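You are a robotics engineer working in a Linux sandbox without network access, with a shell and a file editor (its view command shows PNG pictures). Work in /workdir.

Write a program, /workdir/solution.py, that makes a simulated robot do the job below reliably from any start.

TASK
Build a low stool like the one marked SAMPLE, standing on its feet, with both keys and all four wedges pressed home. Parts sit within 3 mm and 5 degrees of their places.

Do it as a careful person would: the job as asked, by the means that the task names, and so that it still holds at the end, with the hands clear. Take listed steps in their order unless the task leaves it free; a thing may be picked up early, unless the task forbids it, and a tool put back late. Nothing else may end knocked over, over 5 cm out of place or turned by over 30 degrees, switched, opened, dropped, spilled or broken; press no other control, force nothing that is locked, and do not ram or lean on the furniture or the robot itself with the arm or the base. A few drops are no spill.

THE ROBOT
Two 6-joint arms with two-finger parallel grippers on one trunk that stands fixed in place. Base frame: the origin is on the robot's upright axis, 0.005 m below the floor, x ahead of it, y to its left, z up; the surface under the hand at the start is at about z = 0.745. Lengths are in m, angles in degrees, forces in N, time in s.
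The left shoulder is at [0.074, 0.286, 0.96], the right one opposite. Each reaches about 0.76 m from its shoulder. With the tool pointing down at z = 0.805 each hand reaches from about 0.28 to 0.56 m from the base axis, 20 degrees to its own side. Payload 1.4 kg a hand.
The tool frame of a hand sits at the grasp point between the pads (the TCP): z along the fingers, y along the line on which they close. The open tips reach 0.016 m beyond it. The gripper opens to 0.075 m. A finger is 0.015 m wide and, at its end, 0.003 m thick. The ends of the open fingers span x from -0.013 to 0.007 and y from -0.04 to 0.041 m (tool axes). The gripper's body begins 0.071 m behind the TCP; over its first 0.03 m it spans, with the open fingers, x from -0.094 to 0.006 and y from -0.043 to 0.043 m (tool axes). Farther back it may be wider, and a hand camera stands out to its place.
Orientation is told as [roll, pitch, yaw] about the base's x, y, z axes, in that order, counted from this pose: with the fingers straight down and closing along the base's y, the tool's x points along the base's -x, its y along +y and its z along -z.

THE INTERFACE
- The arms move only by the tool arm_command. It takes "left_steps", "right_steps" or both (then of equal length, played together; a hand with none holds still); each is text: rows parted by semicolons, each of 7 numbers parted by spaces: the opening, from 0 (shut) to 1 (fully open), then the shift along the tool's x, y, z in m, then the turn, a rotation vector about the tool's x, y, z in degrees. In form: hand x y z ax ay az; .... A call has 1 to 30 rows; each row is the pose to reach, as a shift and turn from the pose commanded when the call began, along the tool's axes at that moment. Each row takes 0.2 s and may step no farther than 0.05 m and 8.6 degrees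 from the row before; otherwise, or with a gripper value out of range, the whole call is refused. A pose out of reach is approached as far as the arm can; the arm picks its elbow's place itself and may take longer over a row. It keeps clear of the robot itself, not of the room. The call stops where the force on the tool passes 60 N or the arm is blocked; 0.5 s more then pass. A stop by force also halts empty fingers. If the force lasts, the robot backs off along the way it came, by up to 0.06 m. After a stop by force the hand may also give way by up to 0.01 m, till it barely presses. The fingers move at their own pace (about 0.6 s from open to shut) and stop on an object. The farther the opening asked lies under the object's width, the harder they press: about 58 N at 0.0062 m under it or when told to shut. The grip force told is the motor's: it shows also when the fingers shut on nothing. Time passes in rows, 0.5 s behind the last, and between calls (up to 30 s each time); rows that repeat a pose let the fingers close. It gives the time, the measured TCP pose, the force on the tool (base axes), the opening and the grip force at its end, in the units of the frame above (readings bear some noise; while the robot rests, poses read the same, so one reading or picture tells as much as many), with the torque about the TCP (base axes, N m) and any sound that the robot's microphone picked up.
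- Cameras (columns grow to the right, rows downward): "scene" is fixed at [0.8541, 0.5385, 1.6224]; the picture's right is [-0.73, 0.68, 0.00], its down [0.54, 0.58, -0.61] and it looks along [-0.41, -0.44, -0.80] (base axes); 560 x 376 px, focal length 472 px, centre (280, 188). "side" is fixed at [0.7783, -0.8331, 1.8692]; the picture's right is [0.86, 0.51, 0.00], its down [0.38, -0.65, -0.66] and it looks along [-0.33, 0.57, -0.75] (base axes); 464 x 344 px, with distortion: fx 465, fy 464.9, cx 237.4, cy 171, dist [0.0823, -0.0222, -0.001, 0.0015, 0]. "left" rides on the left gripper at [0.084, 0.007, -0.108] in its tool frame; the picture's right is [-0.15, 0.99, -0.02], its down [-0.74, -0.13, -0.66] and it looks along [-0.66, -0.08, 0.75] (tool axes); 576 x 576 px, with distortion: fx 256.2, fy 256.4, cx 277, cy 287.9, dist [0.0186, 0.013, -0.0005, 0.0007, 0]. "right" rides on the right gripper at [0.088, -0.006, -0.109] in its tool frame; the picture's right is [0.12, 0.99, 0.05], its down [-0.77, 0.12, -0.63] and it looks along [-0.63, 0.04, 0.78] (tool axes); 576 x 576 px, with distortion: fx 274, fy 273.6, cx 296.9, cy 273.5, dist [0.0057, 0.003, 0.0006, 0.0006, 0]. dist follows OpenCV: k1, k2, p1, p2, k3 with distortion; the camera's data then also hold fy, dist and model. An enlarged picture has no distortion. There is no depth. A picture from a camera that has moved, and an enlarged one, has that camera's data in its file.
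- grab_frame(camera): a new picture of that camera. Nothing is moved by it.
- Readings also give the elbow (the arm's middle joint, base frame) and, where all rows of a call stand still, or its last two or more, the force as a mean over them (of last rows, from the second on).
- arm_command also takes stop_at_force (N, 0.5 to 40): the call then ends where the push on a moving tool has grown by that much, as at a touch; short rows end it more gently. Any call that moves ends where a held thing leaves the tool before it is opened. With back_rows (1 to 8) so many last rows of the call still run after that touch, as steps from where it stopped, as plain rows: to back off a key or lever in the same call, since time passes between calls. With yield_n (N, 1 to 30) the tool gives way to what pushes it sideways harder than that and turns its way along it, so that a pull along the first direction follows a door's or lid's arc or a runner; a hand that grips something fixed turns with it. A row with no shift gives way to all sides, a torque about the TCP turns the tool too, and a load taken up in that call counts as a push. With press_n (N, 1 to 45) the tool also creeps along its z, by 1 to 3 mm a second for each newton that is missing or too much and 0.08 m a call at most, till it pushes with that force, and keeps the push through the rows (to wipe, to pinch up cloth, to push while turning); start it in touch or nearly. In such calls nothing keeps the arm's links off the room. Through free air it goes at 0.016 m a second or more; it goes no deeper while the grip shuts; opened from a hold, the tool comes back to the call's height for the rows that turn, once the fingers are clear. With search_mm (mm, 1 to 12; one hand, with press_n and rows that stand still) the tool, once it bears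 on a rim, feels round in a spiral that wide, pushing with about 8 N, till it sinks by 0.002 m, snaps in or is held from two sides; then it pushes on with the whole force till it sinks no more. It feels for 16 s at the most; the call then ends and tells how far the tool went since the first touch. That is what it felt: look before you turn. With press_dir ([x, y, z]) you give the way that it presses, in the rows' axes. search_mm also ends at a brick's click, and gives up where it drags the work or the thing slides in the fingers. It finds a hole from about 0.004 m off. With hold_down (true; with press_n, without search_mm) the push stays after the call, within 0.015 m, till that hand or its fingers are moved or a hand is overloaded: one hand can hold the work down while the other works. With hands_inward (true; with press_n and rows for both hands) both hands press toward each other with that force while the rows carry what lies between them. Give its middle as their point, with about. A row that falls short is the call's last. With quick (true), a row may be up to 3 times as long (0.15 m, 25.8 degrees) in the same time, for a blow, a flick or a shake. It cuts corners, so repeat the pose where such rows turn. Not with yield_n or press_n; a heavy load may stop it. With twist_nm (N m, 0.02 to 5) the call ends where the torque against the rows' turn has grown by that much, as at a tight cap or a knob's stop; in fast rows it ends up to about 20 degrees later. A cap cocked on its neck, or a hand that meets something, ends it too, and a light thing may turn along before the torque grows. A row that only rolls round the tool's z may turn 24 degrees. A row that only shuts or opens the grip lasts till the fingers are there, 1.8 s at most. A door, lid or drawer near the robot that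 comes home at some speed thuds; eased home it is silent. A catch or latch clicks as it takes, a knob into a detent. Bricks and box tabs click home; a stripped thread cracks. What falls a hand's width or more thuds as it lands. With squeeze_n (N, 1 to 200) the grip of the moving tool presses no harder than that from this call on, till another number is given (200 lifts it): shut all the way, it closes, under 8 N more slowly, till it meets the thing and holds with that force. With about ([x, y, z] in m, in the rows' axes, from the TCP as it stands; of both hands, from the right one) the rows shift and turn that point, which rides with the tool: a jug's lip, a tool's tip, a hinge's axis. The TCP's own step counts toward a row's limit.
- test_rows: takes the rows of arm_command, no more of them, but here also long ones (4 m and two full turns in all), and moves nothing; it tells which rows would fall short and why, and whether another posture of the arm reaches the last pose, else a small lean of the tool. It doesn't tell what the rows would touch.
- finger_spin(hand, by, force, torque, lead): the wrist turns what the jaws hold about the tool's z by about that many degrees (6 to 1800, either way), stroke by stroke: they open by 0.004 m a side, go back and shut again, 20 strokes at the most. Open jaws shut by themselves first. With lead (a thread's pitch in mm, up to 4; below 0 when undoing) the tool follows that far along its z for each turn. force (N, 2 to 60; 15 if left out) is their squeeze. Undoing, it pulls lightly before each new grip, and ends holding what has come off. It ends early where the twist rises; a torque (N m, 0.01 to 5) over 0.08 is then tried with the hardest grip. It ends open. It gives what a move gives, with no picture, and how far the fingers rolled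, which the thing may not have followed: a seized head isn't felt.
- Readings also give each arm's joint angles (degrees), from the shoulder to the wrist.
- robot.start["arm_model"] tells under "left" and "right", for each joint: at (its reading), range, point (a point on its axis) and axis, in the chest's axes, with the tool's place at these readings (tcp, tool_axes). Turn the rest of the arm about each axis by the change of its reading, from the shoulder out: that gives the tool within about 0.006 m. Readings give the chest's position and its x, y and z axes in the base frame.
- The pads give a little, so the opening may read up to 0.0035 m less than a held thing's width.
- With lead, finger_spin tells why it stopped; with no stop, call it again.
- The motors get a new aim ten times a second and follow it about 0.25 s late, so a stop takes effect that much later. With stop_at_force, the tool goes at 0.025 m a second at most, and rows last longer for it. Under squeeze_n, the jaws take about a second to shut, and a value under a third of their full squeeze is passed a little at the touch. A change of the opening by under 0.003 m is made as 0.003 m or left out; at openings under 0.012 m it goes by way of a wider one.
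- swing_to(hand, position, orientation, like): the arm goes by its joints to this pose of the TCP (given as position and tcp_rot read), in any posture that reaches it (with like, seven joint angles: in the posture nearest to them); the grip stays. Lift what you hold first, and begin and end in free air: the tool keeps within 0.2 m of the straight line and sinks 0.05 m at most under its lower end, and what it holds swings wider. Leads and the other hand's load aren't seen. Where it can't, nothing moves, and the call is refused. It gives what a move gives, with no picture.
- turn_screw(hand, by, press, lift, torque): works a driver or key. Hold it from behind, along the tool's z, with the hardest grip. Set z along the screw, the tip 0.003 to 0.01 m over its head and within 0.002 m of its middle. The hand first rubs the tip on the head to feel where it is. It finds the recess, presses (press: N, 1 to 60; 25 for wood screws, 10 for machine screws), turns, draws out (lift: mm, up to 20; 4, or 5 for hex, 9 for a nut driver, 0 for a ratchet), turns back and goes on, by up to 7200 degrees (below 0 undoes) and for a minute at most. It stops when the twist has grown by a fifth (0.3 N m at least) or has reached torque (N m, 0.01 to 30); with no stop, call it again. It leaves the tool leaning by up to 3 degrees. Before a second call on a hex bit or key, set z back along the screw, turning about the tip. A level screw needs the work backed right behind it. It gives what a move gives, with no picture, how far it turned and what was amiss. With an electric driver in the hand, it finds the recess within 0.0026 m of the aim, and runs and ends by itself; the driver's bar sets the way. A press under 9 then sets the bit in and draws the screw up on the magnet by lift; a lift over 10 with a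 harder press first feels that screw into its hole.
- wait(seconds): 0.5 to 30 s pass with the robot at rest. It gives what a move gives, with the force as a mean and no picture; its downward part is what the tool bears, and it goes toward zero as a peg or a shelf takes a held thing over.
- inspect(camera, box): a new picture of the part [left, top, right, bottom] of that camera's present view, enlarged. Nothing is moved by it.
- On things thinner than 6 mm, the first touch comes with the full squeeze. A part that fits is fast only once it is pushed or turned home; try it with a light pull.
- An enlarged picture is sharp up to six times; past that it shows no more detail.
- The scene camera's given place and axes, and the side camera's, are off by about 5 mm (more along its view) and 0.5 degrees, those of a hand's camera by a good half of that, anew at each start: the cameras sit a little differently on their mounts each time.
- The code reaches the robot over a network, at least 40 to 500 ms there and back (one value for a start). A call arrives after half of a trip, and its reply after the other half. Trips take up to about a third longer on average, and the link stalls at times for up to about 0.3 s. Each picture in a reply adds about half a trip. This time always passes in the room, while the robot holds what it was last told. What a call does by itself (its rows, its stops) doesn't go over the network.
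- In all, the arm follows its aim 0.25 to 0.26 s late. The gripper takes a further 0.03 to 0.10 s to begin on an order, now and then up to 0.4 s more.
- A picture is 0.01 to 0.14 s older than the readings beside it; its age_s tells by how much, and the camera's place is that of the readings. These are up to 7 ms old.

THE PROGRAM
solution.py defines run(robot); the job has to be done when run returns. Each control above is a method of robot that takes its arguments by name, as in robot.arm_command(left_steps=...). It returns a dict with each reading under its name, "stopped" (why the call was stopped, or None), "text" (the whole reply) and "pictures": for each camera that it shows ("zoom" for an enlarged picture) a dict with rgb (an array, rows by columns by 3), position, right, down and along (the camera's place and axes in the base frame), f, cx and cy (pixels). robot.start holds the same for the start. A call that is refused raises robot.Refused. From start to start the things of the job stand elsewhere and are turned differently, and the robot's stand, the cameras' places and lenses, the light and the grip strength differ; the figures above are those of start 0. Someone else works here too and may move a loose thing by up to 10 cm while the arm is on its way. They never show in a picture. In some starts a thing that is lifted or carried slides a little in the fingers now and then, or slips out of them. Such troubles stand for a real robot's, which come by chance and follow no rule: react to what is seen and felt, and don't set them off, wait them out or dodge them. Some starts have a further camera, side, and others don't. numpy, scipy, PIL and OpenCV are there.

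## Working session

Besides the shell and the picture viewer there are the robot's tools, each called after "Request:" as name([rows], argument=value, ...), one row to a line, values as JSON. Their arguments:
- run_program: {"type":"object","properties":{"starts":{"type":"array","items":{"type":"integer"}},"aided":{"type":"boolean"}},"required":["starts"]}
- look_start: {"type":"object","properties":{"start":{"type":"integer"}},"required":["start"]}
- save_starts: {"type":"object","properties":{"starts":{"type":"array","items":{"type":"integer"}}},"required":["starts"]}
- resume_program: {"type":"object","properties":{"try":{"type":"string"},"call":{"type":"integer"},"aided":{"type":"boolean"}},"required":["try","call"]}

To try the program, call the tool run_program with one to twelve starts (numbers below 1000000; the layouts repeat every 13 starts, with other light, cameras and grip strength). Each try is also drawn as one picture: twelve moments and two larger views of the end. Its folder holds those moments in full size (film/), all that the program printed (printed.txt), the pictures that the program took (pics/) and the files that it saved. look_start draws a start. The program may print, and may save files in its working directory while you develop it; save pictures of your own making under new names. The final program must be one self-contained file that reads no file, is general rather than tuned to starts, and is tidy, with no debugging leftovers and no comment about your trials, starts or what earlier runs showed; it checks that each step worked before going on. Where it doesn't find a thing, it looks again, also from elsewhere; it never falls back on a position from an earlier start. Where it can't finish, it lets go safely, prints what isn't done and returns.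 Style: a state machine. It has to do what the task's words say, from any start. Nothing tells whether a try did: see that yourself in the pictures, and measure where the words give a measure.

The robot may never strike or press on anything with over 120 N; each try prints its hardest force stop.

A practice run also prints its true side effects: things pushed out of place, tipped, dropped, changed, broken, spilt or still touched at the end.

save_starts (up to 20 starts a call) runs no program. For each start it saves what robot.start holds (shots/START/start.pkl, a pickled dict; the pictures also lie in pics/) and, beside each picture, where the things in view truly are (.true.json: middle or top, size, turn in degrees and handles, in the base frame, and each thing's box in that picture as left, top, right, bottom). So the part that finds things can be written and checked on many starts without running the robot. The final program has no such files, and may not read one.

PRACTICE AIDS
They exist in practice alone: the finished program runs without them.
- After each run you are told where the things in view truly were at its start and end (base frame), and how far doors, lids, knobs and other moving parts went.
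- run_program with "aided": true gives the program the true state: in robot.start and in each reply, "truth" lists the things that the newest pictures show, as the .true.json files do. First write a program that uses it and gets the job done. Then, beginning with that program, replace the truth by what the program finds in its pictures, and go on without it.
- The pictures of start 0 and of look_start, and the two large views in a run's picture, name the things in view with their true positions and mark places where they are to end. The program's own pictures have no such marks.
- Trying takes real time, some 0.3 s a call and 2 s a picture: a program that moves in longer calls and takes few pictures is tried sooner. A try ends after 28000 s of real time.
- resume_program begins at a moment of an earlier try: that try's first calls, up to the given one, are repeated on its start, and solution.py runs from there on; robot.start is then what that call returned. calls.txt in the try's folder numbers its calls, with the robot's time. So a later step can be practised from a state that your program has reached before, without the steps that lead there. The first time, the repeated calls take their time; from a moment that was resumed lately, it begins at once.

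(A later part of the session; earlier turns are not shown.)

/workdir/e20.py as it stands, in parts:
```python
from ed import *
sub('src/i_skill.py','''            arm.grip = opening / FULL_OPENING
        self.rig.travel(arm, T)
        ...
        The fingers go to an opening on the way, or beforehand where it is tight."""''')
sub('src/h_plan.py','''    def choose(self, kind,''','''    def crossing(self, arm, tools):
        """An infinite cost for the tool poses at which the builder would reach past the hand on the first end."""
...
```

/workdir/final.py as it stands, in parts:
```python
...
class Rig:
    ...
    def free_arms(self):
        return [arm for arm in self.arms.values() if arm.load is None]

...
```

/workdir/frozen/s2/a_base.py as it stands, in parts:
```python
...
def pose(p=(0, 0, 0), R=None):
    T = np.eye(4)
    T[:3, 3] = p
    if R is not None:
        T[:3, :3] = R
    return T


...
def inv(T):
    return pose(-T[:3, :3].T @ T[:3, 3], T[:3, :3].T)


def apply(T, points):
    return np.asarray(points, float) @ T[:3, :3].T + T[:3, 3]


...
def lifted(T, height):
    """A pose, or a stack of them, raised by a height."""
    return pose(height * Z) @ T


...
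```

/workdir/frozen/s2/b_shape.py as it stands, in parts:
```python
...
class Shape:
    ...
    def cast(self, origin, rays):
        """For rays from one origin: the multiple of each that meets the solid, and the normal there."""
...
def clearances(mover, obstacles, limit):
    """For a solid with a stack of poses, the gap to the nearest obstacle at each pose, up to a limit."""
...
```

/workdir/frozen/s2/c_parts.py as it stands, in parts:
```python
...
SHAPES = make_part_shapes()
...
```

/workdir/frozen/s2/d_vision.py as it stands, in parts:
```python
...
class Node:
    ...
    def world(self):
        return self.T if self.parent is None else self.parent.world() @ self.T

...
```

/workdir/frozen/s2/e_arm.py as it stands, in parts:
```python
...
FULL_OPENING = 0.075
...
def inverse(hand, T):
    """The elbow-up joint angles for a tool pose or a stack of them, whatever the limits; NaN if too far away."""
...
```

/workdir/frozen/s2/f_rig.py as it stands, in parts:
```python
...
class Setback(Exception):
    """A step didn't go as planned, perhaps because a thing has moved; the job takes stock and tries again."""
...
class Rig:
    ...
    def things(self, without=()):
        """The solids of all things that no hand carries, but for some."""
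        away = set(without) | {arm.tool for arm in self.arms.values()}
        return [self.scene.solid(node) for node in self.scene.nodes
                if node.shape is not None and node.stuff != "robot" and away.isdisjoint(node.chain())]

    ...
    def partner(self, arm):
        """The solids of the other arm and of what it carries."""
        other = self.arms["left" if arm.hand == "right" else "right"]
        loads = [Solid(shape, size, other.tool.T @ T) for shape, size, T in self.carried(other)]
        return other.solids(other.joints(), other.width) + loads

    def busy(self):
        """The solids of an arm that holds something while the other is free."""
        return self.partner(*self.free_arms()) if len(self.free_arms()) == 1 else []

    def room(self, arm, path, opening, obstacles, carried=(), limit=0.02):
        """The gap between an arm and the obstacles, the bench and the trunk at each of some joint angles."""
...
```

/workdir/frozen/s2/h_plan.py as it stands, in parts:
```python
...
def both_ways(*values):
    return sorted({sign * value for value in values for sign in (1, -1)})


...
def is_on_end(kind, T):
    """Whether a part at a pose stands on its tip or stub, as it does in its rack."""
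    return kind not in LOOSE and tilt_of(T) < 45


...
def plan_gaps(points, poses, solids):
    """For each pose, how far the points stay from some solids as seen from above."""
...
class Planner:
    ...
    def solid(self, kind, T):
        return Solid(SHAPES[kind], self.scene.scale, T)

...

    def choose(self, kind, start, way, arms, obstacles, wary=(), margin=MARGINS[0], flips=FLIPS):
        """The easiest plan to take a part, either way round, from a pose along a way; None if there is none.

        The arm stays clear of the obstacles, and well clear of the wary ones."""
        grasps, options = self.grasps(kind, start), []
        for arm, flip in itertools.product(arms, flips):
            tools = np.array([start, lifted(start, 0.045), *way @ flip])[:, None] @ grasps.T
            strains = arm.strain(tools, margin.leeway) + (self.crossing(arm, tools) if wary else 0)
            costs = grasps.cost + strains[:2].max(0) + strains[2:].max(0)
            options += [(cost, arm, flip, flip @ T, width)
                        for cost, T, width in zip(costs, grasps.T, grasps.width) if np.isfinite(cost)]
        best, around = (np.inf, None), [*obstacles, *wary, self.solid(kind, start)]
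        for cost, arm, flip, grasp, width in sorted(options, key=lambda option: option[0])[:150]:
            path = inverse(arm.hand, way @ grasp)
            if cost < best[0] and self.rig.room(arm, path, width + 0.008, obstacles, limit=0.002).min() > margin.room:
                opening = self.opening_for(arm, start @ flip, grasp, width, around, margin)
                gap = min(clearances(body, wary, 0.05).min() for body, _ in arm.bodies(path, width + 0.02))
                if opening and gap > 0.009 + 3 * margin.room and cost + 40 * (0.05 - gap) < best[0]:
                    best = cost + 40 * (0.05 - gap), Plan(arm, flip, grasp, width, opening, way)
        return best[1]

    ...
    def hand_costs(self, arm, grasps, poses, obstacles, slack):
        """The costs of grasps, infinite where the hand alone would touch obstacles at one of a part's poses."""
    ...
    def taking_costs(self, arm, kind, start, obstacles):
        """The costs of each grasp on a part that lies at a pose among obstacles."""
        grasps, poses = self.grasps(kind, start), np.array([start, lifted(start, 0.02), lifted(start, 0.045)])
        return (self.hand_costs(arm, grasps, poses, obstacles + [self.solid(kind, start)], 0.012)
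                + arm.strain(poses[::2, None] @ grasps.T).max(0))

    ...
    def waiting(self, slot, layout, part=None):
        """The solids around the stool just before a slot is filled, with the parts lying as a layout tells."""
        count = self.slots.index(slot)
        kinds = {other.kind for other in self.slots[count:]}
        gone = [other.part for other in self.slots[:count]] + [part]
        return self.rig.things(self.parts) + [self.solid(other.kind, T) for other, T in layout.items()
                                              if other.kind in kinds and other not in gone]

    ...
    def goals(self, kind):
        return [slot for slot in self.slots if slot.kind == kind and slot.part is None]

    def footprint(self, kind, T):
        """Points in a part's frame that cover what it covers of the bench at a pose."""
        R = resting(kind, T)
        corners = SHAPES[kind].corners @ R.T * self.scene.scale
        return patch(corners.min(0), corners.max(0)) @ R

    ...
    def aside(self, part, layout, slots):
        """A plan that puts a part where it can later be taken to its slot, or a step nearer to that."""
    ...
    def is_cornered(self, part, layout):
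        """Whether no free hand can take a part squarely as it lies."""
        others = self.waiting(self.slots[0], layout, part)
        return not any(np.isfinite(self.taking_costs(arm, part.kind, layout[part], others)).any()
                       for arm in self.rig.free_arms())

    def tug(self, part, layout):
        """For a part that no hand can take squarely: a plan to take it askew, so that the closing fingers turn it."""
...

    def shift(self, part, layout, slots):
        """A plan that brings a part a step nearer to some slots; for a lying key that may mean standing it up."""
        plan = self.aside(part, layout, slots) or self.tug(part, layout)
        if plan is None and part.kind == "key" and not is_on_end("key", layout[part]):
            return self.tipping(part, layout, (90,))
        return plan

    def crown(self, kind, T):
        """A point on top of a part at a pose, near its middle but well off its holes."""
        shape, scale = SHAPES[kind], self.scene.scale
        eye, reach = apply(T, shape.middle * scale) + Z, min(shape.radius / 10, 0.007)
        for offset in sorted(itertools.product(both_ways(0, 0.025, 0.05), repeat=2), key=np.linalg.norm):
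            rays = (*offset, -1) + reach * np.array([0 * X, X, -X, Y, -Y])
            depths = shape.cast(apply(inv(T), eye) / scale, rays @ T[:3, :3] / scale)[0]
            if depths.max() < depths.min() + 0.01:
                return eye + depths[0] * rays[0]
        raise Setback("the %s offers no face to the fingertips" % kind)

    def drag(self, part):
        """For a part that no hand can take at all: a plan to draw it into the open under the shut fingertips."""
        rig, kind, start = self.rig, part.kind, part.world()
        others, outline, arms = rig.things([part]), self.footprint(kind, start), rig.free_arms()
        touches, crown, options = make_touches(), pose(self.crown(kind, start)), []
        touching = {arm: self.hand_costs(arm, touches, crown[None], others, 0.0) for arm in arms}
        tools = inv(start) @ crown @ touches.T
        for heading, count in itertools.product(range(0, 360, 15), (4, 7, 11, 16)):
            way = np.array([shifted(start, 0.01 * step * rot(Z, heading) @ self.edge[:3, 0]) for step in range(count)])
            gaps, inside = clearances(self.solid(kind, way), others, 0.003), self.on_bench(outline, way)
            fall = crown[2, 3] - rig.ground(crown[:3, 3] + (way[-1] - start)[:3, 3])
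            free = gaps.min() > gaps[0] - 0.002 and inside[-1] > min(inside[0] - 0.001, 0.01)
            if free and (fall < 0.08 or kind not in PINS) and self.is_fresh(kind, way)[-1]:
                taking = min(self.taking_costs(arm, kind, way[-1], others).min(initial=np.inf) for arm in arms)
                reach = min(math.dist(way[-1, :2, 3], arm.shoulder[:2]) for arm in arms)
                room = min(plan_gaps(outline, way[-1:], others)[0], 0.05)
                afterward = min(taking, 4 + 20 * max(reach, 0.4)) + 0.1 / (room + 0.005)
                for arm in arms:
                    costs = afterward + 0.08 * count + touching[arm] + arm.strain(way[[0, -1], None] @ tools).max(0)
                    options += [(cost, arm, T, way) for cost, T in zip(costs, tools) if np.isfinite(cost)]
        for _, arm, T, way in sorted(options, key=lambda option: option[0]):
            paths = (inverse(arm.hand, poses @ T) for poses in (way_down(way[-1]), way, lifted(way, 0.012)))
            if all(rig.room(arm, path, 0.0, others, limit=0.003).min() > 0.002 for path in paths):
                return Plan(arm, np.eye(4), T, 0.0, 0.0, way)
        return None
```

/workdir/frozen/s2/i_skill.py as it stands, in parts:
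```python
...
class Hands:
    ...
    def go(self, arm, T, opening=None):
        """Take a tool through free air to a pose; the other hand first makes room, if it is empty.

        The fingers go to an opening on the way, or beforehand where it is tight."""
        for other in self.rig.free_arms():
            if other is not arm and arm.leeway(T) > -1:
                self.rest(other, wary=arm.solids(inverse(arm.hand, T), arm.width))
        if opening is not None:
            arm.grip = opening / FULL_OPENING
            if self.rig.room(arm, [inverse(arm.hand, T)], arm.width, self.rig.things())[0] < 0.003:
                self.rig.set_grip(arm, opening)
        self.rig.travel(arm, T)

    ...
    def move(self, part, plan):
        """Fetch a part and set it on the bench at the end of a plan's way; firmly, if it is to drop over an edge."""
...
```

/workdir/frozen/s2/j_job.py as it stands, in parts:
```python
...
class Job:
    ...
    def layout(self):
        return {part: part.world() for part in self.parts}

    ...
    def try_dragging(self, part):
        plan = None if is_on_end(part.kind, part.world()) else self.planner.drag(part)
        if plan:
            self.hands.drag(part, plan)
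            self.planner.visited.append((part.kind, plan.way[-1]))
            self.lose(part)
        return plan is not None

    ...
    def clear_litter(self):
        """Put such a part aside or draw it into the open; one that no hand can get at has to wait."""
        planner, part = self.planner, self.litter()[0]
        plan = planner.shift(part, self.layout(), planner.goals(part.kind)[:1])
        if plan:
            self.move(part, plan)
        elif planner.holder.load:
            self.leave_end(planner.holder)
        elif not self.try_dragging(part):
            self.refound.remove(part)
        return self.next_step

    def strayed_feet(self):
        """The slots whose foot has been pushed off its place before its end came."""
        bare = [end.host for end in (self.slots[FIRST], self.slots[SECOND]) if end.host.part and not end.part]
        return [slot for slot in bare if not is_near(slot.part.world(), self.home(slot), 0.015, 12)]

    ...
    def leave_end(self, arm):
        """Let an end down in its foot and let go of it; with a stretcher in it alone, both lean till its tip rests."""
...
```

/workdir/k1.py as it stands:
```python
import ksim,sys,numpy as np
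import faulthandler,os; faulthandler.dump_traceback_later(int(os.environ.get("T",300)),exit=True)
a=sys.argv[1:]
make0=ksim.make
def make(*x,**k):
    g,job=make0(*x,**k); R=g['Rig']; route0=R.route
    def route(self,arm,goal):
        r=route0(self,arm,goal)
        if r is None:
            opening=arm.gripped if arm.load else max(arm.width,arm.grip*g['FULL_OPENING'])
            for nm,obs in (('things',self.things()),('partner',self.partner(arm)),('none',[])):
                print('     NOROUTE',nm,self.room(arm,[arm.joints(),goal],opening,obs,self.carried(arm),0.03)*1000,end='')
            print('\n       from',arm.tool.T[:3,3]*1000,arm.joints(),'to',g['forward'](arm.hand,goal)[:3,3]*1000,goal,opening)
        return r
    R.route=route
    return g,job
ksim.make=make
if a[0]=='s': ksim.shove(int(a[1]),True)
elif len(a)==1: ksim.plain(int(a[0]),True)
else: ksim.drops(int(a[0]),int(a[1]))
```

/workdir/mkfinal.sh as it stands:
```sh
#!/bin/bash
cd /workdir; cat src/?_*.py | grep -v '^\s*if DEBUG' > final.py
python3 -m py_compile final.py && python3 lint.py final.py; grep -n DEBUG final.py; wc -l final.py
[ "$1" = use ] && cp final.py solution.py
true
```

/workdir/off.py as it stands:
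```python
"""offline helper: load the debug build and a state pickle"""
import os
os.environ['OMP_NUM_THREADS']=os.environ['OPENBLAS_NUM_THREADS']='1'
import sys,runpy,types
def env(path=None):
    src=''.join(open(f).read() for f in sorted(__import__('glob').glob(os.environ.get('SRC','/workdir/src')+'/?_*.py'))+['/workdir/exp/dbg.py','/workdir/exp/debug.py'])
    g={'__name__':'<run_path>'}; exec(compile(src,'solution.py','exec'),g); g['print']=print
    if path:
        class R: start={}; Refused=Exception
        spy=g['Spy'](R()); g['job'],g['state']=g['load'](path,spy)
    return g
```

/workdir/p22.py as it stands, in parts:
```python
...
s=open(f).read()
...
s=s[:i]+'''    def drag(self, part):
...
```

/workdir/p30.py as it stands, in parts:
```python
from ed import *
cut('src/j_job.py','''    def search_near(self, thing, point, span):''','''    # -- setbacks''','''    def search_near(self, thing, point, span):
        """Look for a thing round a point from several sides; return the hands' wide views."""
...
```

```bash
cd /workdir && cp -r src src_v14a && grep -n "def clearances" -A32 src/b_shape.py && PYTHONPATH=. python3 - <<'E'
import re
p='src/h_plan.py'; s=open(p).read()
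old='''    def shift(self, part, layout, slots):
        """A plan that brings a part a step nearer to some slots; for a lying key that may mean standing it up."""
        plan = self.aside(part, layout, slots) or self.tug(part, layout)
'''
new='''    def is_covered(self, part):
        """Whether a part lies under something that it would strike if it were lifted."""
        poses = np.array([lifted(part.world(), height) for height in (0, 0.015, 0.03, 0.045, 0.06)])
        gaps = clearances(self.solid(part.kind, poses), self.rig.things([part]) + self.rig.busy(), 0.002)
        return gaps.min() < min(gaps[0], 0) - 0.003

    def shift(self, part, layout, slots):
        """A plan that brings a part a step nearer to some slots; for a lying key that may mean standing it up."""
        if self.is_covered(part):
            return None
        plan = self.aside(part, layout, slots) or self.tug(part, layout)
'''
assert old in s
open(p,'w').write(s.replace(old,new))
E
(timeout 280 python3 k1.py 24 7 2>&1 | tail -25) ; (timeout 280 python3 k1.py 31 6 2>&1 | tail -25)
```

```text
101:def clearances(mover, obstacles, limit):
102-    """For a solid with a stack of poses, the gap to the nearest obstacle at each pose, up to a limit."""
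103-    shape, size, poses = mover
104-    result = np.full(len(poses), float(limit))
105-    centres = poses[:, :3, :3] @ (shape.middle * size) + poses[:, :3, 3]
106-    for other, other_size, T in obstacles:
107-        local = (centres - T[:3, 3]) @ T[:3, :3]
108-        outside = np.maximum(np.maximum(other.low * other_size - local, local - other.high * other_size), 0)
109-        near = np.flatnonzero(np.sum(outside ** 2, axis=1) < (shape.radius * size + limit) ** 2)
110-        if len(near):
111-            relative = inv(T) @ poses[near]
112-            result[near] = np.minimum.reduce([
113-                result[near],
114-                least_gaps(shape.points * size, relative, other, other_size, limit),
115-                least_gaps(other.points * other_size, np.linalg.inv(relative), shape, size, limit)])
116-    return result
117-
118-
119-def heights(mover):
120-    """The lowest point of a solid at each of its poses."""
121-    shape, size, poses = mover
122-    return (poses[:, 2, :3] @ shape.corners.T * size).min(1) + poses[:, 2, 3]
       from [ 337.3 -165.2  811.9] [ 27.6   2.9 153.  -15.7  94.7   5.6] to [ 573.4 -349.   806.9] [-13.2  53.3  69.8  42.3  52.3 -66.9] 0.02898
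Setback in clear_litter: no free way for the right arm
> park
     NOROUTE things [-11.3  30. ]     NOROUTE partner [28.1 30. ]     NOROUTE none [28.1 30. ]
       from [ 337.3 -165.2  811.9] [ 27.6   2.9 153.  -15.7  94.7   5.6] to [ 576.6 -276.7  836.9] [ 4.7 36.8 95.6  8.5 99.5 11.5] 0.02898
Setback in park: no free way for the right arm
> park
     NOROUTE things [-11.3  30. ]     NOROUTE partner [28.1 30. ]     NOROUTE none [28.1 30. ]
       from [ 337.3 -165.2  811.9] [ 27.6   2.9 153.  -15.7  94.7   5.6] to [ 576.6 -276.7  836.9] [ 4.7 36.8 95.6  8.5 99.5 11.5] 0.02898
Setback in park: no free way for the right arm
> park
     NOROUTE things [-11.3  30. ]     NOROUTE partner [28.1 30. ]     NOROUTE none [28.1 30. ]
       from [ 337.3 -165.2  811.9] [ 27.6   2.9 153.  -15.7  94.7   5.6] to [ 576.6 -276.7  836.9] [ 4.7 36.8 95.6  8.5 99.5 11.5] 0.02898
Setback in park: no free way for the right arm
> park
> search
> bring_near
  take end left [451. -50.] -100 rest 0 -> [452. -42.] -100
> level_stretcher
> fetch_part
  take end right [ 691. -331.] 170 rest 1 -> [ 409. -285.] -100
> set_end
> thread_second_end
  take end right [ 409. -285.] -100 rest 0 -> [ 413. -263.] -100
drop 24 7 end rest 1 at [ 413. -172.] yaw -160 ok takes 4 {'clear_litter: no free way for the right arm': 1, 'park: no free way for the right arm': 3} 11s
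Setback in park: no free way for the right arm
> park
     NOROUTE things [-10.7  25.1]     NOROUTE partner [ 2.6 30. ]     NOROUTE none [ 2.6 30. ]
       from [269.7 -21.  801.9] [ 60.3  27.8 112.8  39.4  90.  -91.4] to [500.2 -75.6 826.9] [ 32.   60.   49.4  70.6  90.  -80.3] 0.02829
Setback in park: no free way for the right arm
> park
     NOROUTE things [-10.7  25.1]     NOROUTE partner [ 2.6 30. ]     NOROUTE none [ 2.6 30. ]
       from [269.7 -21.  801.9] [ 60.3  27.8 112.8  39.4  90.  -91.4] to [500.2 -75.6 826.9] [ 32.   60.   49.4  70.6  90.  -80.3] 0.02829
Setback in park: no free way for the right arm
> park
     NOROUTE things [-10.7  25.1]     NOROUTE partner [ 2.6 30. ]     NOROUTE none [ 2.6 30. ]
       from [269.7 -21.  801.9] [ 60.3  27.8 112.8  39.4  90.  -91.4] to [500.2 -75.6 826.9] [ 32.   60.   49.4  70.6  90.  -80.3] 0.02829
Setback in park: no free way for the right arm
> park
     NOROUTE things [-10.7  25.1]     NOROUTE partner [ 2.6 30. ]     NOROUTE none [ 2.6 30. ]
       from [269.7 -21.  801.9] [ 60.3  27.8 112.8  39.4  90.  -91.4] to [500.2 -75.6 826.9] [ 32.   60.   49.4  70.6  90.  -80.3] 0.02829
Setback in park: no free way for the right arm
     NOROUTE things [-10.7  25.1]     NOROUTE partner [ 2.6 30. ]     NOROUTE none [ 2.6 30. ]
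       from [269.7 -21.  801.9] [ 60.3  27.8 112.8  39.4  90.  -91.4] to [500.2 -75.6 826.9] [ 32.   60.   49.4  70.6  90.  -80.3] 0.02829
Setback in letting go: no free way for the right arm
     NOROUTE things [-10.7  25.1]     NOROUTE partner [ 2.6 30. ]     NOROUTE none [ 2.6 30. ]
       from [269.7 -21.  801.9] [ 60.3  27.8 112.8  39.4  90.  -91.4] to [500.2 -75.6 826.9] [ 32.   60.   49.4  70.6  90.  -80.3] 0.02829
Setback in letting go: no free way for the right arm
Not done; not built in: end, key, key, board, board, wedge, wedge, wedge, wedge; not in its place: foot, end, stretcher.
drop 31 6 end rest 1 at [340. -23.] yaw 152 FAIL takes 1 {'clear_litter: no free way for the right arm': 1, 'park: no free way for the right arm': 15, 'letting go: no free way for the right arm': 2} 25s
```

```bash
cd /workdir && (timeout 280 python3 k1.py 24 7 2>&1 | grep -n -B12 -m1 NOROUTE) ; (timeout 280 python3 k1.py 31 6 2>&1 | grep -n -B12 -m1 NOROUTE); cat k2.py; grep -n "def fetch" -A25 ksim.py
```

```text
15-  take stretcher right [ 474. -621.] 8 rest 0 -> [ 436. -132.] -100
16-> fit_stretcher
17-> level_stretcher
18-> fetch_part
19-  take end right [ 527. -540.] 84 rest 0 -> [ 409. -285.] -100
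20-> set_end
21-DROP end rest 1 at [ 413. -172.] yaw -160
22-Setback in set_end: dropped
23-> search
24-> clear_litter
25-> clear_litter
26-  take end right [ 463. -153.] -160 rest 1 -> [ 665. -262.] -121
27:     NOROUTE things [-11.3  30. ]     NOROUTE partner [28.1 30. ]     NOROUTE none [28.1 30. ]
13-  take stretcher right [ 431. -477.] -179 rest 0 -> [376.   1.] -100
14-> fit_stretcher
15-> level_stretcher
16-> fetch_part
17-  take end right [ 481. -390.] 83 rest 0 -> [ 349. -148.] -100
18-> set_end
19-DROP end rest 1 at [340. -23.] yaw 152
20-Setback in set_end: dropped
21-> search
22-> clear_litter
23-> clear_litter
24-  take end right [387. -48.] 152 rest 1 -> [ 627. -248.] 124
25:     NOROUTE things [-10.7  27.8]     NOROUTE partner [ 2.6 30. ]     NOROUTE none [ 2.6 30. ]
"""k2.py seed count takes script: stop before the n-th take after the drop's planning and run a snippet"""
import ksim,sys,numpy as np
a=sys.argv[1:]
make0=ksim.make
def make(*x,**k):
    g,job=make0(*x,**k); J=g['Job']; n0=J.next_step
    def next_step(self):
        if (self.hook is None) and sum(l.startswith('>') for l in self.log[getattr(self,'mark',0):])>=int(a[2]): raise ksim.Stop
        return n0(self)
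    J.next_step=next_step; make.last=g,job
    return g,job
ksim.make=make
try: ksim.shove(int(a[1]),True) if a[0]=='s' else ksim.drops(int(a[0]),int(a[1])) if int(a[1]) else ksim.plain(int(a[0]),True)
except ksim.Stop: pass
g,job=make.last; g['print']=print; g.update(pl=job.planner,rig=job.rig,sc=job.scene)
def draw(extra=(),out='m.png'):
    cv2=g['cv2']; im=np.full((600,1000,3),255,np.uint8)
    def px(P): return np.int32(np.c_[500-P[:,1]*600,600-P[:,0]*600])
    for shape,size,T in job.rig.things(): cv2.polylines(im,[cv2.convexHull(px(g['apply'](T,shape.corners*size)))],True,(0,0,0))
    for shape,size,T in extra: cv2.polylines(im,[cv2.convexHull(px(g['apply'](T,shape.corners*size)))],True,(0,0,255))
    cv2.polylines(im,[px(g['apply'](job.planner.edge,np.array([[job.planner.span[0],0.6,0],[job.planner.span[0],0,0],[job.planner.span[1],0,0],[job.planner.span[1],0.6,0]])))],False,(0,150,0))
    for s in (1,-1): cv2.circle(im,tuple(px(np.array([[0.06,0.3*s]]))[0].tolist()),8,(255,0,0)); cv2.circle(im,tuple(px(np.array([[0.06,0.3*s]]))[0].tolist()),360,(255,0,0))
    cv2.imwrite(out,im)
g['draw']=draw
exec(sys.stdin.read(),g)
```

```bash
cd /workdir && python3 - <<'E'
p='src/h_plan.py'; s=open(p).read()
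old='''        poses = np.array([lifted(part.world(), height) for height in (0, 0.015, 0.03, 0.045, 0.06)])
        gaps = clearances(self.solid(part.kind, poses), self.rig.things([part]) + self.rig.busy(), 0.002)
        return gaps.min() < min(gaps[0], 0) - 0.003
'''
new='''        poses = np.array([lifted(part.world(), height) for height in (0.015, 0.03, 0.045, 0.06)])
        return clearances(self.solid(part.kind, poses), self.rig.things([part]) + self.rig.busy(), 0.002).min() < -0.004
'''
assert old in s
open(p,'w').write(s.replace(old,new))
p='src/j_job.py'; s=open(p).read()
old='''        elif planner.holder.load:
            self.leave_end(planner.holder)
        elif not self.try_dragging(part):
'''
new='''        elif planner.holder.load and not planner.is_covered(part):
            self.leave_end(planner.holder)
        elif not self.try_dragging(part):
'''
assert old in s
open(p,'w').write(s.replace(old,new))
E
(timeout 280 python3 k1.py 24 7 2>&1 | tail -n +20 | head -30) ; (timeout 280 python3 k1.py 31 6 2>&1 | tail -n +18 | head -30)
```

```text
> set_end
DROP end rest 1 at [ 413. -172.] yaw -160
Setback in set_end: dropped
> search
> clear_litter
  take-drag end right [ 463. -153.] -> [ 612. -170.]
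> search
> clear_litter
  take end right [ 612. -170.] -160 rest 1 -> [ 644. -350.] 166
> level_stretcher
> fetch_part
  take end right [ 644. -350.] 166 rest 1 -> [ 409. -285.] -100
> set_end
> thread_second_end
  take end right [ 409. -285.] -100 rest 0 -> [ 413. -263.] -100
drop 24 7 end rest 1 at [ 413. -172.] yaw -160 ok takes 4  4s
> set_end
DROP end rest 1 at [340. -23.] yaw 152
Setback in set_end: dropped
> search
> clear_litter
  take-drag end right [387. -48.] -> [416. -51.]
     NOROUTE things [30. 30.]     NOROUTE partner [30.  -9.8]     NOROUTE none [30. 30.]
       from [ 290. -340. 1020.] [-10.  -10.1 103.5  77.8  77.8 -54. ] to [344.  -25.5 816.9] [ 50.4  34.8  97.2  48.   90.  -89.6] 0.04229
Setback in clear_litter: no free way for the right arm
> clear_litter
  take-drag end right [387. -48.] -> [416. -51.]
     NOROUTE things [30. 30.]     NOROUTE partner [30.  -9.8]     NOROUTE none [30. 30.]
       from [ 290. -340. 1020.] [-10.  -10.1 103.5  77.8  77.8 -54. ] to [344.  -25.5 816.9] [ 50.4  34.8  97.2  48.   90.  -89.6] 0.04229
Setback in clear_litter: no free way for the right arm
> clear_litter
  take-drag end right [387. -48.] -> [416. -51.]
     NOROUTE things [30. 30.]     NOROUTE partner [30.  -9.8]     NOROUTE none [30. 30.]
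       from [ 290. -340. 1020.] [-10.  -10.1 103.5  77.8  77.8 -54. ] to [344.  -25.5 816.9] [ 50.4  34.8  97.2  48.   90.  -89.6] 0.04229
Setback in clear_litter: no free way for the right arm
> clear_litter
  take-drag end right [387. -48.] -> [416. -51.]
     NOROUTE things [30. 30.]     NOROUTE partner [30.  -9.8]     NOROUTE none [30. 30.]
       from [ 290. -340. 1020.] [-10.  -10.1 103.5  77.8  77.8 -54. ] to [344.  -25.5 816.9] [ 50.4  34.8  97.2  48.   90.  -89.6] 0.04229
Setback in clear_litter: no free way for the right arm
> change_grip
> clear_litter
  take-drag end left [387. -48.] -> [391. -18.]
> search
> clear_litter
  take-drag end right [391. -18.] -> [383. -77.]
```

```bash
cd /workdir && python3 - <<'E'
p='src/h_plan.py'; s=open(p).read()
old='''        others, outline, arms = rig.things([part]), self.footprint(kind, start), rig.free_arms()
'''
new='''        others, outline, arms = rig.things([part]) + rig.busy(), self.footprint(kind, start), rig.free_arms()
'''
assert old in s
open(p,'w').write(s.replace(old,new))
p='src/j_job.py'; s=open(p).read()
old='''        elif planner.holder.load and not planner.is_covered(part):
            self.leave_end(planner.holder)
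        elif not self.try_dragging(part):
            self.refound.remove(part)
'''
new='''        elif planner.holder.load:
            if not (planner.is_covered(part) and self.try_dragging(part)):
                self.leave_end(planner.holder)
        elif not self.try_dragging(part):
            self.refound.remove(part)
'''
assert old in s
open(p,'w').write(s.replace(old,new))
E
(timeout 280 python3 k1.py 24 7 2>&1 | tail -n 1) ; (timeout 280 python3 k1.py 31 6 2>&1 | tail -n +18 | head -40); cat bg.sh; ./mkfinal.sh; awk 'length>120{print FILENAME": "FNR}' final.py
```

```text
drop 24 7 end rest 1 at [ 413. -172.] yaw -160 FAIL takes 3 {'set_end: no free way for the right arm': 3, 'park: no free way for the right arm': 11, 'letting go: no free way for the left arm': 3} 45s
> set_end
DROP end rest 1 at [340. -23.] yaw 152
Setback in set_end: dropped
> search
> clear_litter
  take-drag end right [387. -48.] -> [398. -75.]
> search
> clear_litter
> clear_litter
  take-drag end right [398. -75.] -> [ 390. -135.]
> search
> clear_litter
  take-drag end right [ 390. -135.] -> [403. -36.]
> search
> clear_litter
> bring_near
  take end right [403. -36.] 152 rest 1 -> [ 627. -248.] 124
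     NOROUTE things [-11.   27.8]     NOROUTE partner [18.7 30. ]     NOROUTE none [18.7 30. ]
       from [286.4  -9.  801.9] [ 59.   31.2 107.3  41.5  90.  -92.7] to [ 536.1 -170.1  796.9] [  20.2   56.    63.9   60.1   90.  -103.7] 0.02829
Setback in bring_near: no free way for the right arm
> park
     NOROUTE things [-11.   25.1]     NOROUTE partner [18.7 30. ]     NOROUTE none [18.7 30. ]
       from [286.4  -9.  801.9] [ 59.   31.2 107.3  41.5  90.  -92.7] to [500.2 -75.6 826.9] [ 32.   60.   49.4  70.6  90.  -80.3] 0.02829
Setback in park: no free way for the right arm
> park
     NOROUTE things [-11.   25.1]     NOROUTE partner [18.7 30. ]     NOROUTE none [18.7 30. ]
       from [286.4  -9.  801.9] [ 59.   31.2 107.3  41.5  90.  -92.7] to [500.2 -75.6 826.9] [ 32.   60.   49.4  70.6  90.  -80.3] 0.02829
Setback in park: no free way for the right arm
> park
     NOROUTE things [-11.   25.1]     NOROUTE partner [18.7 30. ]     NOROUTE none [18.7 30. ]
       from [286.4  -9.  801.9] [ 59.   31.2 107.3  41.5  90.  -92.7] to [500.2 -75.6 826.9] [ 32.   60.   49.4  70.6  90.  -80.3] 0.02829
Setback in park: no free way for the right arm
> park
     NOROUTE things [-11.   25.1]     NOROUTE partner [18.7 30. ]     NOROUTE none [18.7 30. ]
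       from [286.4  -9.  801.9] [ 59.   31.2 107.3  41.5  90.  -92.7] to [500.2 -75.6 826.9] [ 32.   60.   49.4  70.6  90.  -80.3] 0.02829
Setback in park: no free way for the right arm
> park
     NOROUTE things [-11.   25.1]     NOROUTE partner [18.7 30. ]     NOROUTE none [18.7 30. ]
       from [286.4  -9.  801.9] [ 59.   31.2 107.3  41.5  90.  -92.7] to [500.2 -75.6 826.9] [ 32.   60.   49.4  70.6  90.  -80.3] 0.02829
Setback in park: no free way for the right arm
#!/bin/bash
# bg.sh name args...: run the harness on a frozen copy of src
cd /workdir; n=$1; shift; rm -rf frozen/$n; cp -r src frozen/$n
SRC=/workdir/frozen/$n nohup python3 -W ignore ksim.py "$@" > frozen/$n.txt 2>&1 &
3539 final.py
```

```bash
cd /workdir && (timeout 280 python3 k1.py 24 7 2>&1 | tail -n +20 | head -40)
```

```text
> set_end
DROP end rest 1 at [ 413. -172.] yaw -160
Setback in set_end: dropped
> search
> clear_litter
  take-drag end right [ 463. -153.] -> [ 467. -124.]
> search
> clear_litter
> clear_litter
> bring_near
  take end left [451. -50.] -100 rest 0 -> [452. -42.] -100
> level_stretcher
> fetch_part
  take end right [ 467. -124.] -160 rest 1 -> [ 409. -285.] -100
> set_end
     NOROUTE things [21.8 19.3]     NOROUTE partner [-7.3  9.7]     NOROUTE none [30. 30.]
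       from [ 340.7 -135.4  811.9] [ 33.3   6.5 148.8 -14.6  98.2   9.9] to [ 439.5 -301.8  928.4] [-23.8  35.8  91.7  68.3  41.9  69.2] 0.02898
Setback in set_end: no free way for the right arm
> set_end
     NOROUTE things [21.8 19.3]     NOROUTE partner [-7.3  9.7]     NOROUTE none [30. 30.]
       from [ 340.7 -135.4  811.9] [ 33.3   6.5 148.8 -14.6  98.2   9.9] to [ 439.5 -301.8  928.4] [-23.8  35.8  91.7  68.3  41.9  69.2] 0.02898
Setback in set_end: no free way for the right arm
> set_end
     NOROUTE things [21.8 19.3]     NOROUTE partner [-7.3  9.7]     NOROUTE none [30. 30.]
       from [ 340.7 -135.4  811.9] [ 33.3   6.5 148.8 -14.6  98.2   9.9] to [ 439.5 -301.8  928.4] [-23.8  35.8  91.7  68.3  41.9  69.2] 0.02898
Setback in set_end: no free way for the right arm
> park
     NOROUTE things [21.8 30. ]     NOROUTE partner [-7.3 13.4]     NOROUTE none [30. 30.]
       from [ 340.7 -135.4  811.9] [ 33.3   6.5 148.8 -14.6  98.2   9.9] to [ 576.6 -276.7  836.9] [ 4.7 36.8 95.6  8.5 99.5 11.5] 0.02898
Setback in park: no free way for the right arm
> park
     NOROUTE things [21.8 30. ]     NOROUTE partner [-7.3 13.4]     NOROUTE none [30. 30.]
       from [ 340.7 -135.4  811.9] [ 33.3   6.5 148.8 -14.6  98.2   9.9] to [ 576.6 -276.7  836.9] [ 4.7 36.8 95.6  8.5 99.5 11.5] 0.02898
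Setback in park: no free way for the right arm
> park
     NOROUTE things [21.8 30. ]     NOROUTE partner [-7.3 13.4]     NOROUTE none [30. 30.]
       from [ 340.7 -135.4  811.9] [ 33.3   6.5 148.8 -14.6  98.2   9.9] to [ 576.6 -276.7  836.9] [ 4.7 36.8 95.6  8.5 99.5 11.5] 0.02898
Setback in park: no free way for the right arm
> park
     NOROUTE things [21.8 30. ]     NOROUTE partner [-7.3 13.4]     NOROUTE none [30. 30.]
```

```bash
cd /workdir && python3 - <<'E'
p='src/h_plan.py'; s=open(p).read()
def rep(old,new):
    global s
    assert s.count(old)==1,old
    s=s.replace(old,new)
rep('''rig.things([part]) + rig.busy(), self.footprint(kind, start), rig.free_arms()
''','''rig.things([part]), self.footprint(kind, start), rig.free_arms()
''')
rep('''            if all(rig.room(arm, path, 0.0, others, limit=0.003).min() > 0.002 for path in paths):
''','''            if all(rig.room(arm, path, 0.0, others + rig.busy(), limit=0.003).min() > 0.002 for path in paths):
''')
i=s.index('    def is_covered'); j=s.index('    def shift(')
s=s[:i]+s[j:]
rep('''        if self.is_covered(part):
            return None
''','')
rep('''    def choose(self, kind, start''','''    def is_covered(self, kind, T, obstacles):
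        """Whether a part that lies at a pose would strike one of some obstacles if it were lifted."""
        risen = self.solid(kind, np.array([lifted(T, height) for height in (0.015, 0.03, 0.045, 0.06)]))
        return not is_on_end(kind, T) and clearances(risen, obstacles, 0.002).min() < -0.004

    def choose(self, kind, start''')
rep('''        grasps, options = self.grasps(kind, start), []
        for arm, flip in''','''        if self.is_covered(kind, start, [*obstacles, *wary]):
            return None
        grasps, options = self.grasps(kind, start), []
        for arm, flip in''')
rep('''        return (self.hand_costs(arm, grasps, poses, obstacles + [self.solid(kind, start)], 0.012)
''','''        if self.is_covered(kind, start, obstacles):
            return grasps.cost + np.inf
        return (self.hand_costs(arm, grasps, poses, obstacles + [self.solid(kind, start)], 0.012)
''')
open(p,'w').write(s)
p='src/j_job.py'; s=open(p).read()
rep('''planner.is_covered(part) and''','''planner.is_covered(part.kind, part.world(), self.rig.things([part]) + self.rig.busy())
                    and''')
open(p,'w').write(s)
E
grep -n "def tug" -A8 src/h_plan.py
(timeout 280 python3 k1.py 24 7 2>&1 | tail -n +20 | head -30) ; (timeout 280 python3 k1.py 31 6 2>&1 | tail -n +18 | head -40)
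```

```text
603:    def tug(self, part, layout):
604-        """For a part that no hand can take squarely: a plan to take it askew, so that the closing fingers turn it."""
605-        if not self.is_cornered(part, layout):
606-            return None
607-        kind, start, arms = part.kind, layout[part], self.rig.free_arms()
608-        grasps, others = self.grasps(kind, start), self.waiting(self.slots[0], layout, part)
609-        options = []
610-        for arm, skew, (grasp, width, cost) in itertools.product(arms, both_ways(10, 20, 30), zip(*grasps)):
611-            pivot = apply(start @ grasp, PAD)
> set_end
DROP end rest 1 at [ 413. -172.] yaw -160
Setback in set_end: dropped
> search
> clear_litter
  take-drag end right [ 463. -153.] -> [ 487. -135.]
     NOROUTE things [30.  24.9]     NOROUTE partner [ 30.  -10.4]     NOROUTE none [30. 30.]
       from [ 290. -340. 1020.] [-10.  -10.1 103.5  77.8  77.8 -54. ] to [ 403.9 -156.   824.9] [ 29.3  11.8 144.1 -11.9  89.6 -90.6] 0.04298
Setback in clear_litter: no free way for the right arm
> clear_litter
  take-drag end right [ 463. -153.] -> [ 487. -135.]
     NOROUTE things [30.  24.9]     NOROUTE partner [ 30.  -10.4]     NOROUTE none [30. 30.]
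       from [ 290. -340. 1020.] [-10.  -10.1 103.5  77.8  77.8 -54. ] to [ 403.9 -156.   824.9] [ 29.3  11.8 144.1 -11.9  89.6 -90.6] 0.04298
Setback in clear_litter: no free way for the right arm
> clear_litter
  take-drag end right [ 463. -153.] -> [ 487. -135.]
     NOROUTE things [30.  24.9]     NOROUTE partner [ 30.  -10.4]     NOROUTE none [30. 30.]
       from [ 290. -340. 1020.] [-10.  -10.1 103.5  77.8  77.8 -54. ] to [ 403.9 -156.   824.9] [ 29.3  11.8 144.1 -11.9  89.6 -90.6] 0.04298
Setback in clear_litter: no free way for the right arm
> clear_litter
  take-drag end right [ 463. -153.] -> [ 487. -135.]
     NOROUTE things [30.  24.9]     NOROUTE partner [ 30.  -10.4]     NOROUTE none [30. 30.]
       from [ 290. -340. 1020.] [-10.  -10.1 103.5  77.8  77.8 -54. ] to [ 403.9 -156.   824.9] [ 29.3  11.8 144.1 -11.9  89.6 -90.6] 0.04298
Setback in clear_litter: no free way for the right arm
> change_grip
> clear_litter
  take-drag end right [ 463. -153.] -> [ 460. -183.]
> search
> clear_litter
  take-drag end right [ 460. -183.] -> [ 467. -124.]
> set_end
DROP end rest 1 at [340. -23.] yaw 152
Setback in set_end: dropped
> search
> clear_litter
  take end right [387. -48.] 152 rest 1 -> [389. -27.] 162
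     NOROUTE things [13.  13.1]     NOROUTE partner [-8.2 -3.2]     NOROUTE none [13.  13.1]
       from [270.9 -21.7 802.7] [  56.1   27.3  112.2   42.7   82.3 -105.8] to [270.9 -21.7 797.7] [  56.1   27.9  112.5   41.7   82.3 -105.8] 0.02829
Setback in clear_litter: no free way for the right arm
> park
     NOROUTE things [13. 30.]     NOROUTE partner [-8.2 17.3]     NOROUTE none [13. 30.]
       from [270.9 -21.7 802.7] [  56.1   27.3  112.2   42.7   82.3 -105.8] to [500.8 -76.9 827.7] [ 29.2  58.1  51.9  69.1  82.1 -83.1] 0.02829
Setback in park: no free way for the right arm
> park
     NOROUTE things [13. 30.]     NOROUTE partner [-8.2 17.3]     NOROUTE none [13. 30.]
       from [270.9 -21.7 802.7] [  56.1   27.3  112.2   42.7   82.3 -105.8] to [500.8 -76.9 827.7] [ 29.2  58.1  51.9  69.1  82.1 -83.1] 0.02829
Setback in park: no free way for the right arm
> park
     NOROUTE things [13. 30.]     NOROUTE partner [-8.2 17.3]     NOROUTE none [13. 30.]
       from [270.9 -21.7 802.7] [  56.1   27.3  112.2   42.7   82.3 -105.8] to [500.8 -76.9 827.7] [ 29.2  58.1  51.9  69.1  82.1 -83.1] 0.02829
Setback in park: no free way for the right arm
> park
     NOROUTE things [13. 30.]     NOROUTE partner [-8.2 17.3]     NOROUTE none [13. 30.]
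       from [270.9 -21.7 802.7] [  56.1   27.3  112.2   42.7   82.3 -105.8] to [500.8 -76.9 827.7] [ 29.2  58.1  51.9  69.1  82.1 -83.1] 0.02829
Setback in park: no free way for the right arm
> park
     NOROUTE things [13. 30.]     NOROUTE partner [-8.2 17.3]     NOROUTE none [13. 30.]
       from [270.9 -21.7 802.7] [  56.1   27.3  112.2   42.7   82.3 -105.8] to [500.8 -76.9 827.7] [ 29.2  58.1  51.9  69.1  82.1 -83.1] 0.02829
Setback in park: no free way for the right arm
> park
     NOROUTE things [13. 30.]     NOROUTE partner [-8.2 17.3]     NOROUTE none [13. 30.]
       from [270.9 -21.7 802.7] [  56.1   27.3  112.2   42.7   82.3 -105.8] to [500.8 -76.9 827.7] [ 29.2  58.1  51.9  69.1  82.1 -83.1] 0.02829
Setback in park: no free way for the right arm
> park
     NOROUTE things [13. 30.]     NOROUTE partner [-8.2 17.3]     NOROUTE none [13. 30.]
       from [270.9 -21.7 802.7] [  56.1   27.3  112.2   42.7   82.3 -105.8] to [500.8 -76.9 827.7] [ 29.2  58.1  51.9  69.1  82.1 -83.1] 0.02829
Setback in park: no free way for the right arm
> park
     NOROUTE things [13. 30.]     NOROUTE partner [-8.2 17.3]     NOROUTE none [13. 30.]
       from [270.9 -21.7 802.7] [  56.1   27.3  112.2   42.7   82.3 -105.8] to [500.8 -76.9 827.7] [ 29.2  58.1  51.9  69.1  82.1 -83.1] 0.02829
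```

```bash
cd /workdir && python3 - <<'E'
def rep(old,new):
    global s
    assert s.count(old)==1,old
    s=s.replace(old,new)
p='src/h_plan.py'; s=open(p).read()
rep('''        if not self.is_cornered(part, layout):
            return None
        kind, start, arms = part.kind, layout[part], self.rig.free_arms()
        grasps, others = self.grasps(kind, start), self.waiting(self.slots[0], layout, part)
''','''        kind, start, arms = part.kind, layout[part], self.rig.free_arms()
        grasps, others = self.grasps(kind, start), self.waiting(self.slots[0], layout, part)
        if not self.is_cornered(part, layout) or self.is_covered(kind, start, others):
            return None
''')
open(p,'w').write(s)
p='src/i_skill.py'; s=open(p).read()
rep('''            arm.grip = opening / FULL_OPENING
            if self.rig.room(arm, [inverse(arm.hand, T)], arm.width, self.rig.things())[0] < 0.003:
''','''            arm.grip, obstacles = opening / FULL_OPENING, self.rig.things() + self.rig.partner(arm)
            if self.rig.room(arm, [inverse(arm.hand, T)], arm.width, obstacles)[0] < 0.003:
''')
open(p,'w').write(s)
p='src/j_job.py'; s=open(p).read()
i=s.index('        plan = planner.shift(part, self.layout(), planner.goals(part.kind)[:1])'); j=s.index('    def strayed_feet')
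s=s[:i]+'''        plan = planner.shift(part, self.layout(), planner.goals(part.kind)[:1])
        covered = planner.is_covered(part.kind, part.world(), self.rig.busy())
        if plan:
            self.move(part, plan)
        elif planner.holder.load:
            if not (covered and self.try_dragging(part)):
                self.leave_end(planner.holder)
        elif not self.try_dragging(part):
            self.refound.remove(part)
        return self.next_step

'''+s[j:]
open(p,'w').write(s)
E
(timeout 280 python3 k1.py 24 7 2>&1 | tail -n +20 | head -30) ; (timeout 280 python3 k1.py 31 6 2>&1 | tail -n +18 | head -40)
```

```text
> set_end
DROP end rest 1 at [ 413. -172.] yaw -160
Setback in set_end: dropped
> search
> clear_litter
  take-drag end right [ 463. -153.] -> [ 487. -135.]
> search
> clear_litter
> clear_litter
> bring_near
  take end left [451. -50.] -100 rest 0 -> [452. -42.] -100
> level_stretcher
> fetch_part
Setback in drag_part: no end can be brought to its place
> bring_near
  take end left [451. -50.] -100 rest 0 -> [452. -42.] -100
> level_stretcher
> fetch_part
Setback in drag_part: no end can be brought to its place
> bring_near
  take end left [451. -50.] -100 rest 0 -> [452. -42.] -100
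> level_stretcher
> fetch_part
Setback in drag_part: no end can be brought to its place
> bring_near
  take end left [451. -50.] -100 rest 0 -> [452. -42.] -100
> level_stretcher
> fetch_part
Setback in drag_part: no end can be brought to its place
> bring_near
> set_end
DROP end rest 1 at [340. -23.] yaw 152
Setback in set_end: dropped
> search
> clear_litter
  take-drag end right [387. -48.] -> [416. -51.]
> search
> clear_litter
> clear_litter
  take-drag end right [416. -51.] -> [ 409. -111.]
> search
> clear_litter
  take-drag end left [ 409. -111.] -> [422. -12.]
> search
> clear_litter
> bring_near
  take end left [390.  82.] -100 rest 0 -> [391.  90.] -100
> level_stretcher
> fetch_part
Setback in drag_part: no end can be brought to its place
> bring_near
  take end left [390.  82.] -100 rest 0 -> [391.  90.] -100
> level_stretcher
> fetch_part
Setback in drag_part: no end can be brought to its place
> bring_near
  take end left [390.  82.] -100 rest 0 -> [391.  90.] -100
> level_stretcher
> fetch_part
Setback in drag_part: no end can be brought to its place
> bring_near
  take end left [390.  82.] -100 rest 0 -> [391.  90.] -100
> level_stretcher
> fetch_part
Setback in drag_part: no end can be brought to its place
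> bring_near
  take end left [390.  82.] -100 rest 0 -> [391.  90.] -100
> level_stretcher
> fetch_part
Setback in drag_part: no end can be brought to its place
```

```bash
cd /workdir && grep -n "drag(" src/*.py ksim.py exp/*.py | head; python3 - <<'E'
def rep(old,new):
    global s
    assert s.count(old)==1,old
    s=s.replace(old,new)
p='src/h_plan.py'; s=open(p).read()
rep('''    def drag(self, part):''','''    def drag(self, part, layout):''')
rep('''        rig, kind, start = self.rig, part.kind, part.world()
        others, outline, arms = rig.things([part]), self.footprint(kind, start), rig.free_arms()
''','''        rig, kind, start = self.rig, part.kind, layout[part]
        others, outline, arms = self.waiting(self.slots[0], layout, part), self.footprint(kind, start), rig.free_arms()
''')
open(p,'w').write(s)
p='src/j_job.py'; s=open(p).read()
rep('self.planner.drag(part)','self.planner.drag(part, self.layout())')
open(p,'w').write(s)
E
(timeout 280 python3 k1.py 24 7 2>&1 | tail -n +20 | head -24) ; (timeout 280 python3 k1.py 31 6 2>&1 | tail -n +18 | head -24)
```

```text
src/h_plan.py:646:    def drag(self, part):
src/i_skill.py:279:    def drag(self, part, plan):
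src/j_job.py:361:        plan = None if is_on_end(part.kind, part.world()) else self.planner.drag(part)
src/j_job.py:363:            self.hands.drag(part, plan)
ksim.py:54:    def drag(self,part,plan):
> set_end
DROP end rest 1 at [ 413. -172.] yaw -160
Setback in set_end: dropped
> search
> clear_litter
  take-drag end right [ 463. -153.] -> [ 467. -124.]
> search
> clear_litter
> clear_litter
> bring_near
  take end left [451. -50.] -100 rest 0 -> [452. -42.] -100
> level_stretcher
> fetch_part
Setback in drag_part: no end can be brought to its place
> bring_near
  take end left [451. -50.] -100 rest 0 -> [452. -42.] -100
> level_stretcher
> fetch_part
Setback in drag_part: no end can be brought to its place
> bring_near
  take end left [451. -50.] -100 rest 0 -> [452. -42.] -100
> level_stretcher
> fetch_part
Setback in drag_part: no end can be brought to its place
> set_end
DROP end rest 1 at [340. -23.] yaw 152
Setback in set_end: dropped
> search
> clear_litter
  take-drag end right [387. -48.] -> [398. -75.]
> search
> clear_litter
> clear_litter
  take-drag end right [398. -75.] -> [ 390. -135.]
> search
> clear_litter
  take-drag end right [ 390. -135.] -> [403. -36.]
> search
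> clear_litter
> bring_near
  take end left [390.  82.] -100 rest 0 -> [391.  90.] -100
> level_stretcher
> fetch_part
Setback in drag_part: no end can be brought to its place
> bring_near
  take end left [390.  82.] -100 rest 0 -> [391.  90.] -100
> level_stretcher
> fetch_part
```

```bash
cd /workdir && python3 - <<'E'
def rep(old,new):
    global s
    assert s.count(old)==1,old
    s=s.replace(old,new)
p='src/h_plan.py'; s=open(p).read()
i=s.index('    def crown('); j=s.index('    def drag(')
s=s[:i]+'''    def crown(self, kind, T, others):
        """A point on top of a part at a pose, near its middle but well off its holes and off other things."""
        shape, scale = SHAPES[kind], self.scene.scale
        eye, reach = apply(T, shape.middle * scale) + Z, min(shape.radius / 10, 0.007)
        offsets = np.array(list(itertools.product(*2 * [both_ways(0, 0.025, 0.05)], [0])))
        crowding = np.maximum(0.04 - plan_gaps(eye[None], np.array([pose(offset) for offset in offsets]), others), 0)
        for offset in offsets[np.argsort(np.linalg.norm(offsets, axis=1) + 2 * crowding)]:
            rays = offset - Z + reach * np.array([0 * X, X, -X, Y, -Y])
            depths = shape.cast(apply(inv(T), eye) / scale, rays @ T[:3, :3] / scale)[0]
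            if depths.max() < depths.min() + 0.01:
                return eye + depths[0] * rays[0]
        raise Setback("the %s offers no face to the fingertips" % kind)

'''+s[j:]
rep('self.crown(kind, start)','self.crown(kind, start, others)')
open(p,'w').write(s)
E
(timeout 280 python3 k1.py 24 7 2>&1 | tail -n +20 | head -24) ; (timeout 280 python3 k1.py 31 6 2>&1 | tail -n +18 | head -24)
```

```text
> set_end
DROP end rest 1 at [ 413. -172.] yaw -160
Setback in set_end: dropped
> search
> clear_litter
  take-drag end right [ 463. -153.] -> [ 467. -124.]
> search
> clear_litter
> clear_litter
> bring_near
  take end left [451. -50.] -100 rest 0 -> [452. -42.] -100
> level_stretcher
> fetch_part
Setback in drag_part: no end can be brought to its place
> bring_near
  take end left [451. -50.] -100 rest 0 -> [452. -42.] -100
> level_stretcher
> fetch_part
Setback in drag_part: no end can be brought to its place
> bring_near
  take end left [451. -50.] -100 rest 0 -> [452. -42.] -100
> level_stretcher
> fetch_part
Setback in drag_part: no end can be brought to its place
> set_end
DROP end rest 1 at [340. -23.] yaw 152
Setback in set_end: dropped
> search
> clear_litter
  take-drag end right [387. -48.] -> [398. -75.]
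> search
> clear_litter
  take-drag end right [398. -75.] -> [446. -39.]
> search
> clear_litter
  take-drag end right [446. -39.] -> [584. -96.]
> search
> clear_litter
  take end right [584. -96.] 152 rest 1 -> [ 631. -228.] 137
> level_stretcher
> fetch_part
  take end right [ 631. -228.] 137 rest 1 -> [ 349. -148.] -100
> set_end
> thread_second_end
  take end right [ 349. -148.] -100 rest 0 -> [ 353. -126.] -100
drop 31 6 end rest 1 at [340. -23.] yaw 152 ok takes 6  10s
```

```bash
cd /workdir && ./bg.sh r1 drops 0 14; ./bg.sh r2 plain 0 40; ./mkfinal.sh; awk 'length>120{print FILENAME": "FNR}' final.py; sleep 540; for f in r1 r2; do grep -c ' ok ' frozen/$f.txt; grep -v ' ok ' frozen/$f.txt; done
```

```text
3544 final.py
41
drop 1 1 stretcher rest 1 at [ 676. -416.] yaw -96 FAIL takes 0 {'drag_part: no stretcher can be brought to its place': 15} 212s
24
```

```bash
cd /workdir && grep -h "drop 1 1 " frozen/*.txt; tail -3 frozen/r2.txt; pkill -9 -f "ksim.py plain"; (T=200 timeout 220 python3 k1.py 1 1 2>&1 | head -20)
```

```text
drop 1 1 stretcher rest 1 at [ 676. -416.] yaw -96 FAIL takes 0 {'drag_part: no stretcher can be brought to its place': 15} 212s
layout 22 (9, 10) ok takes 15  11s
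layout 23 (10, 11) ok takes 15  20s
layout 24 (11, 12) ok takes 17  24s
> measure_bench
  take stretcher right [ 513. -254.] 162 rest 0 -> [ 465. -534.] 174
DROP stretcher rest 1 at [ 676. -416.] yaw -96
Setback in clear_site: dropped
> search
> tip_part
Setback in drag_part: no stretcher can be brought to its place
> tip_part
Setback in drag_part: no stretcher can be brought to its place
> tip_part
Setback in drag_part: no stretcher can be brought to its place
> tip_part
Setback in drag_part: no stretcher can be brought to its place
> tip_part
Setback in drag_part: no stretcher can be brought to its place
> tip_part
Setback in drag_part: no stretcher can be brought to its place
> tip_part
Setback in drag_part: no stretcher can be brought to its place
> tip_part
```

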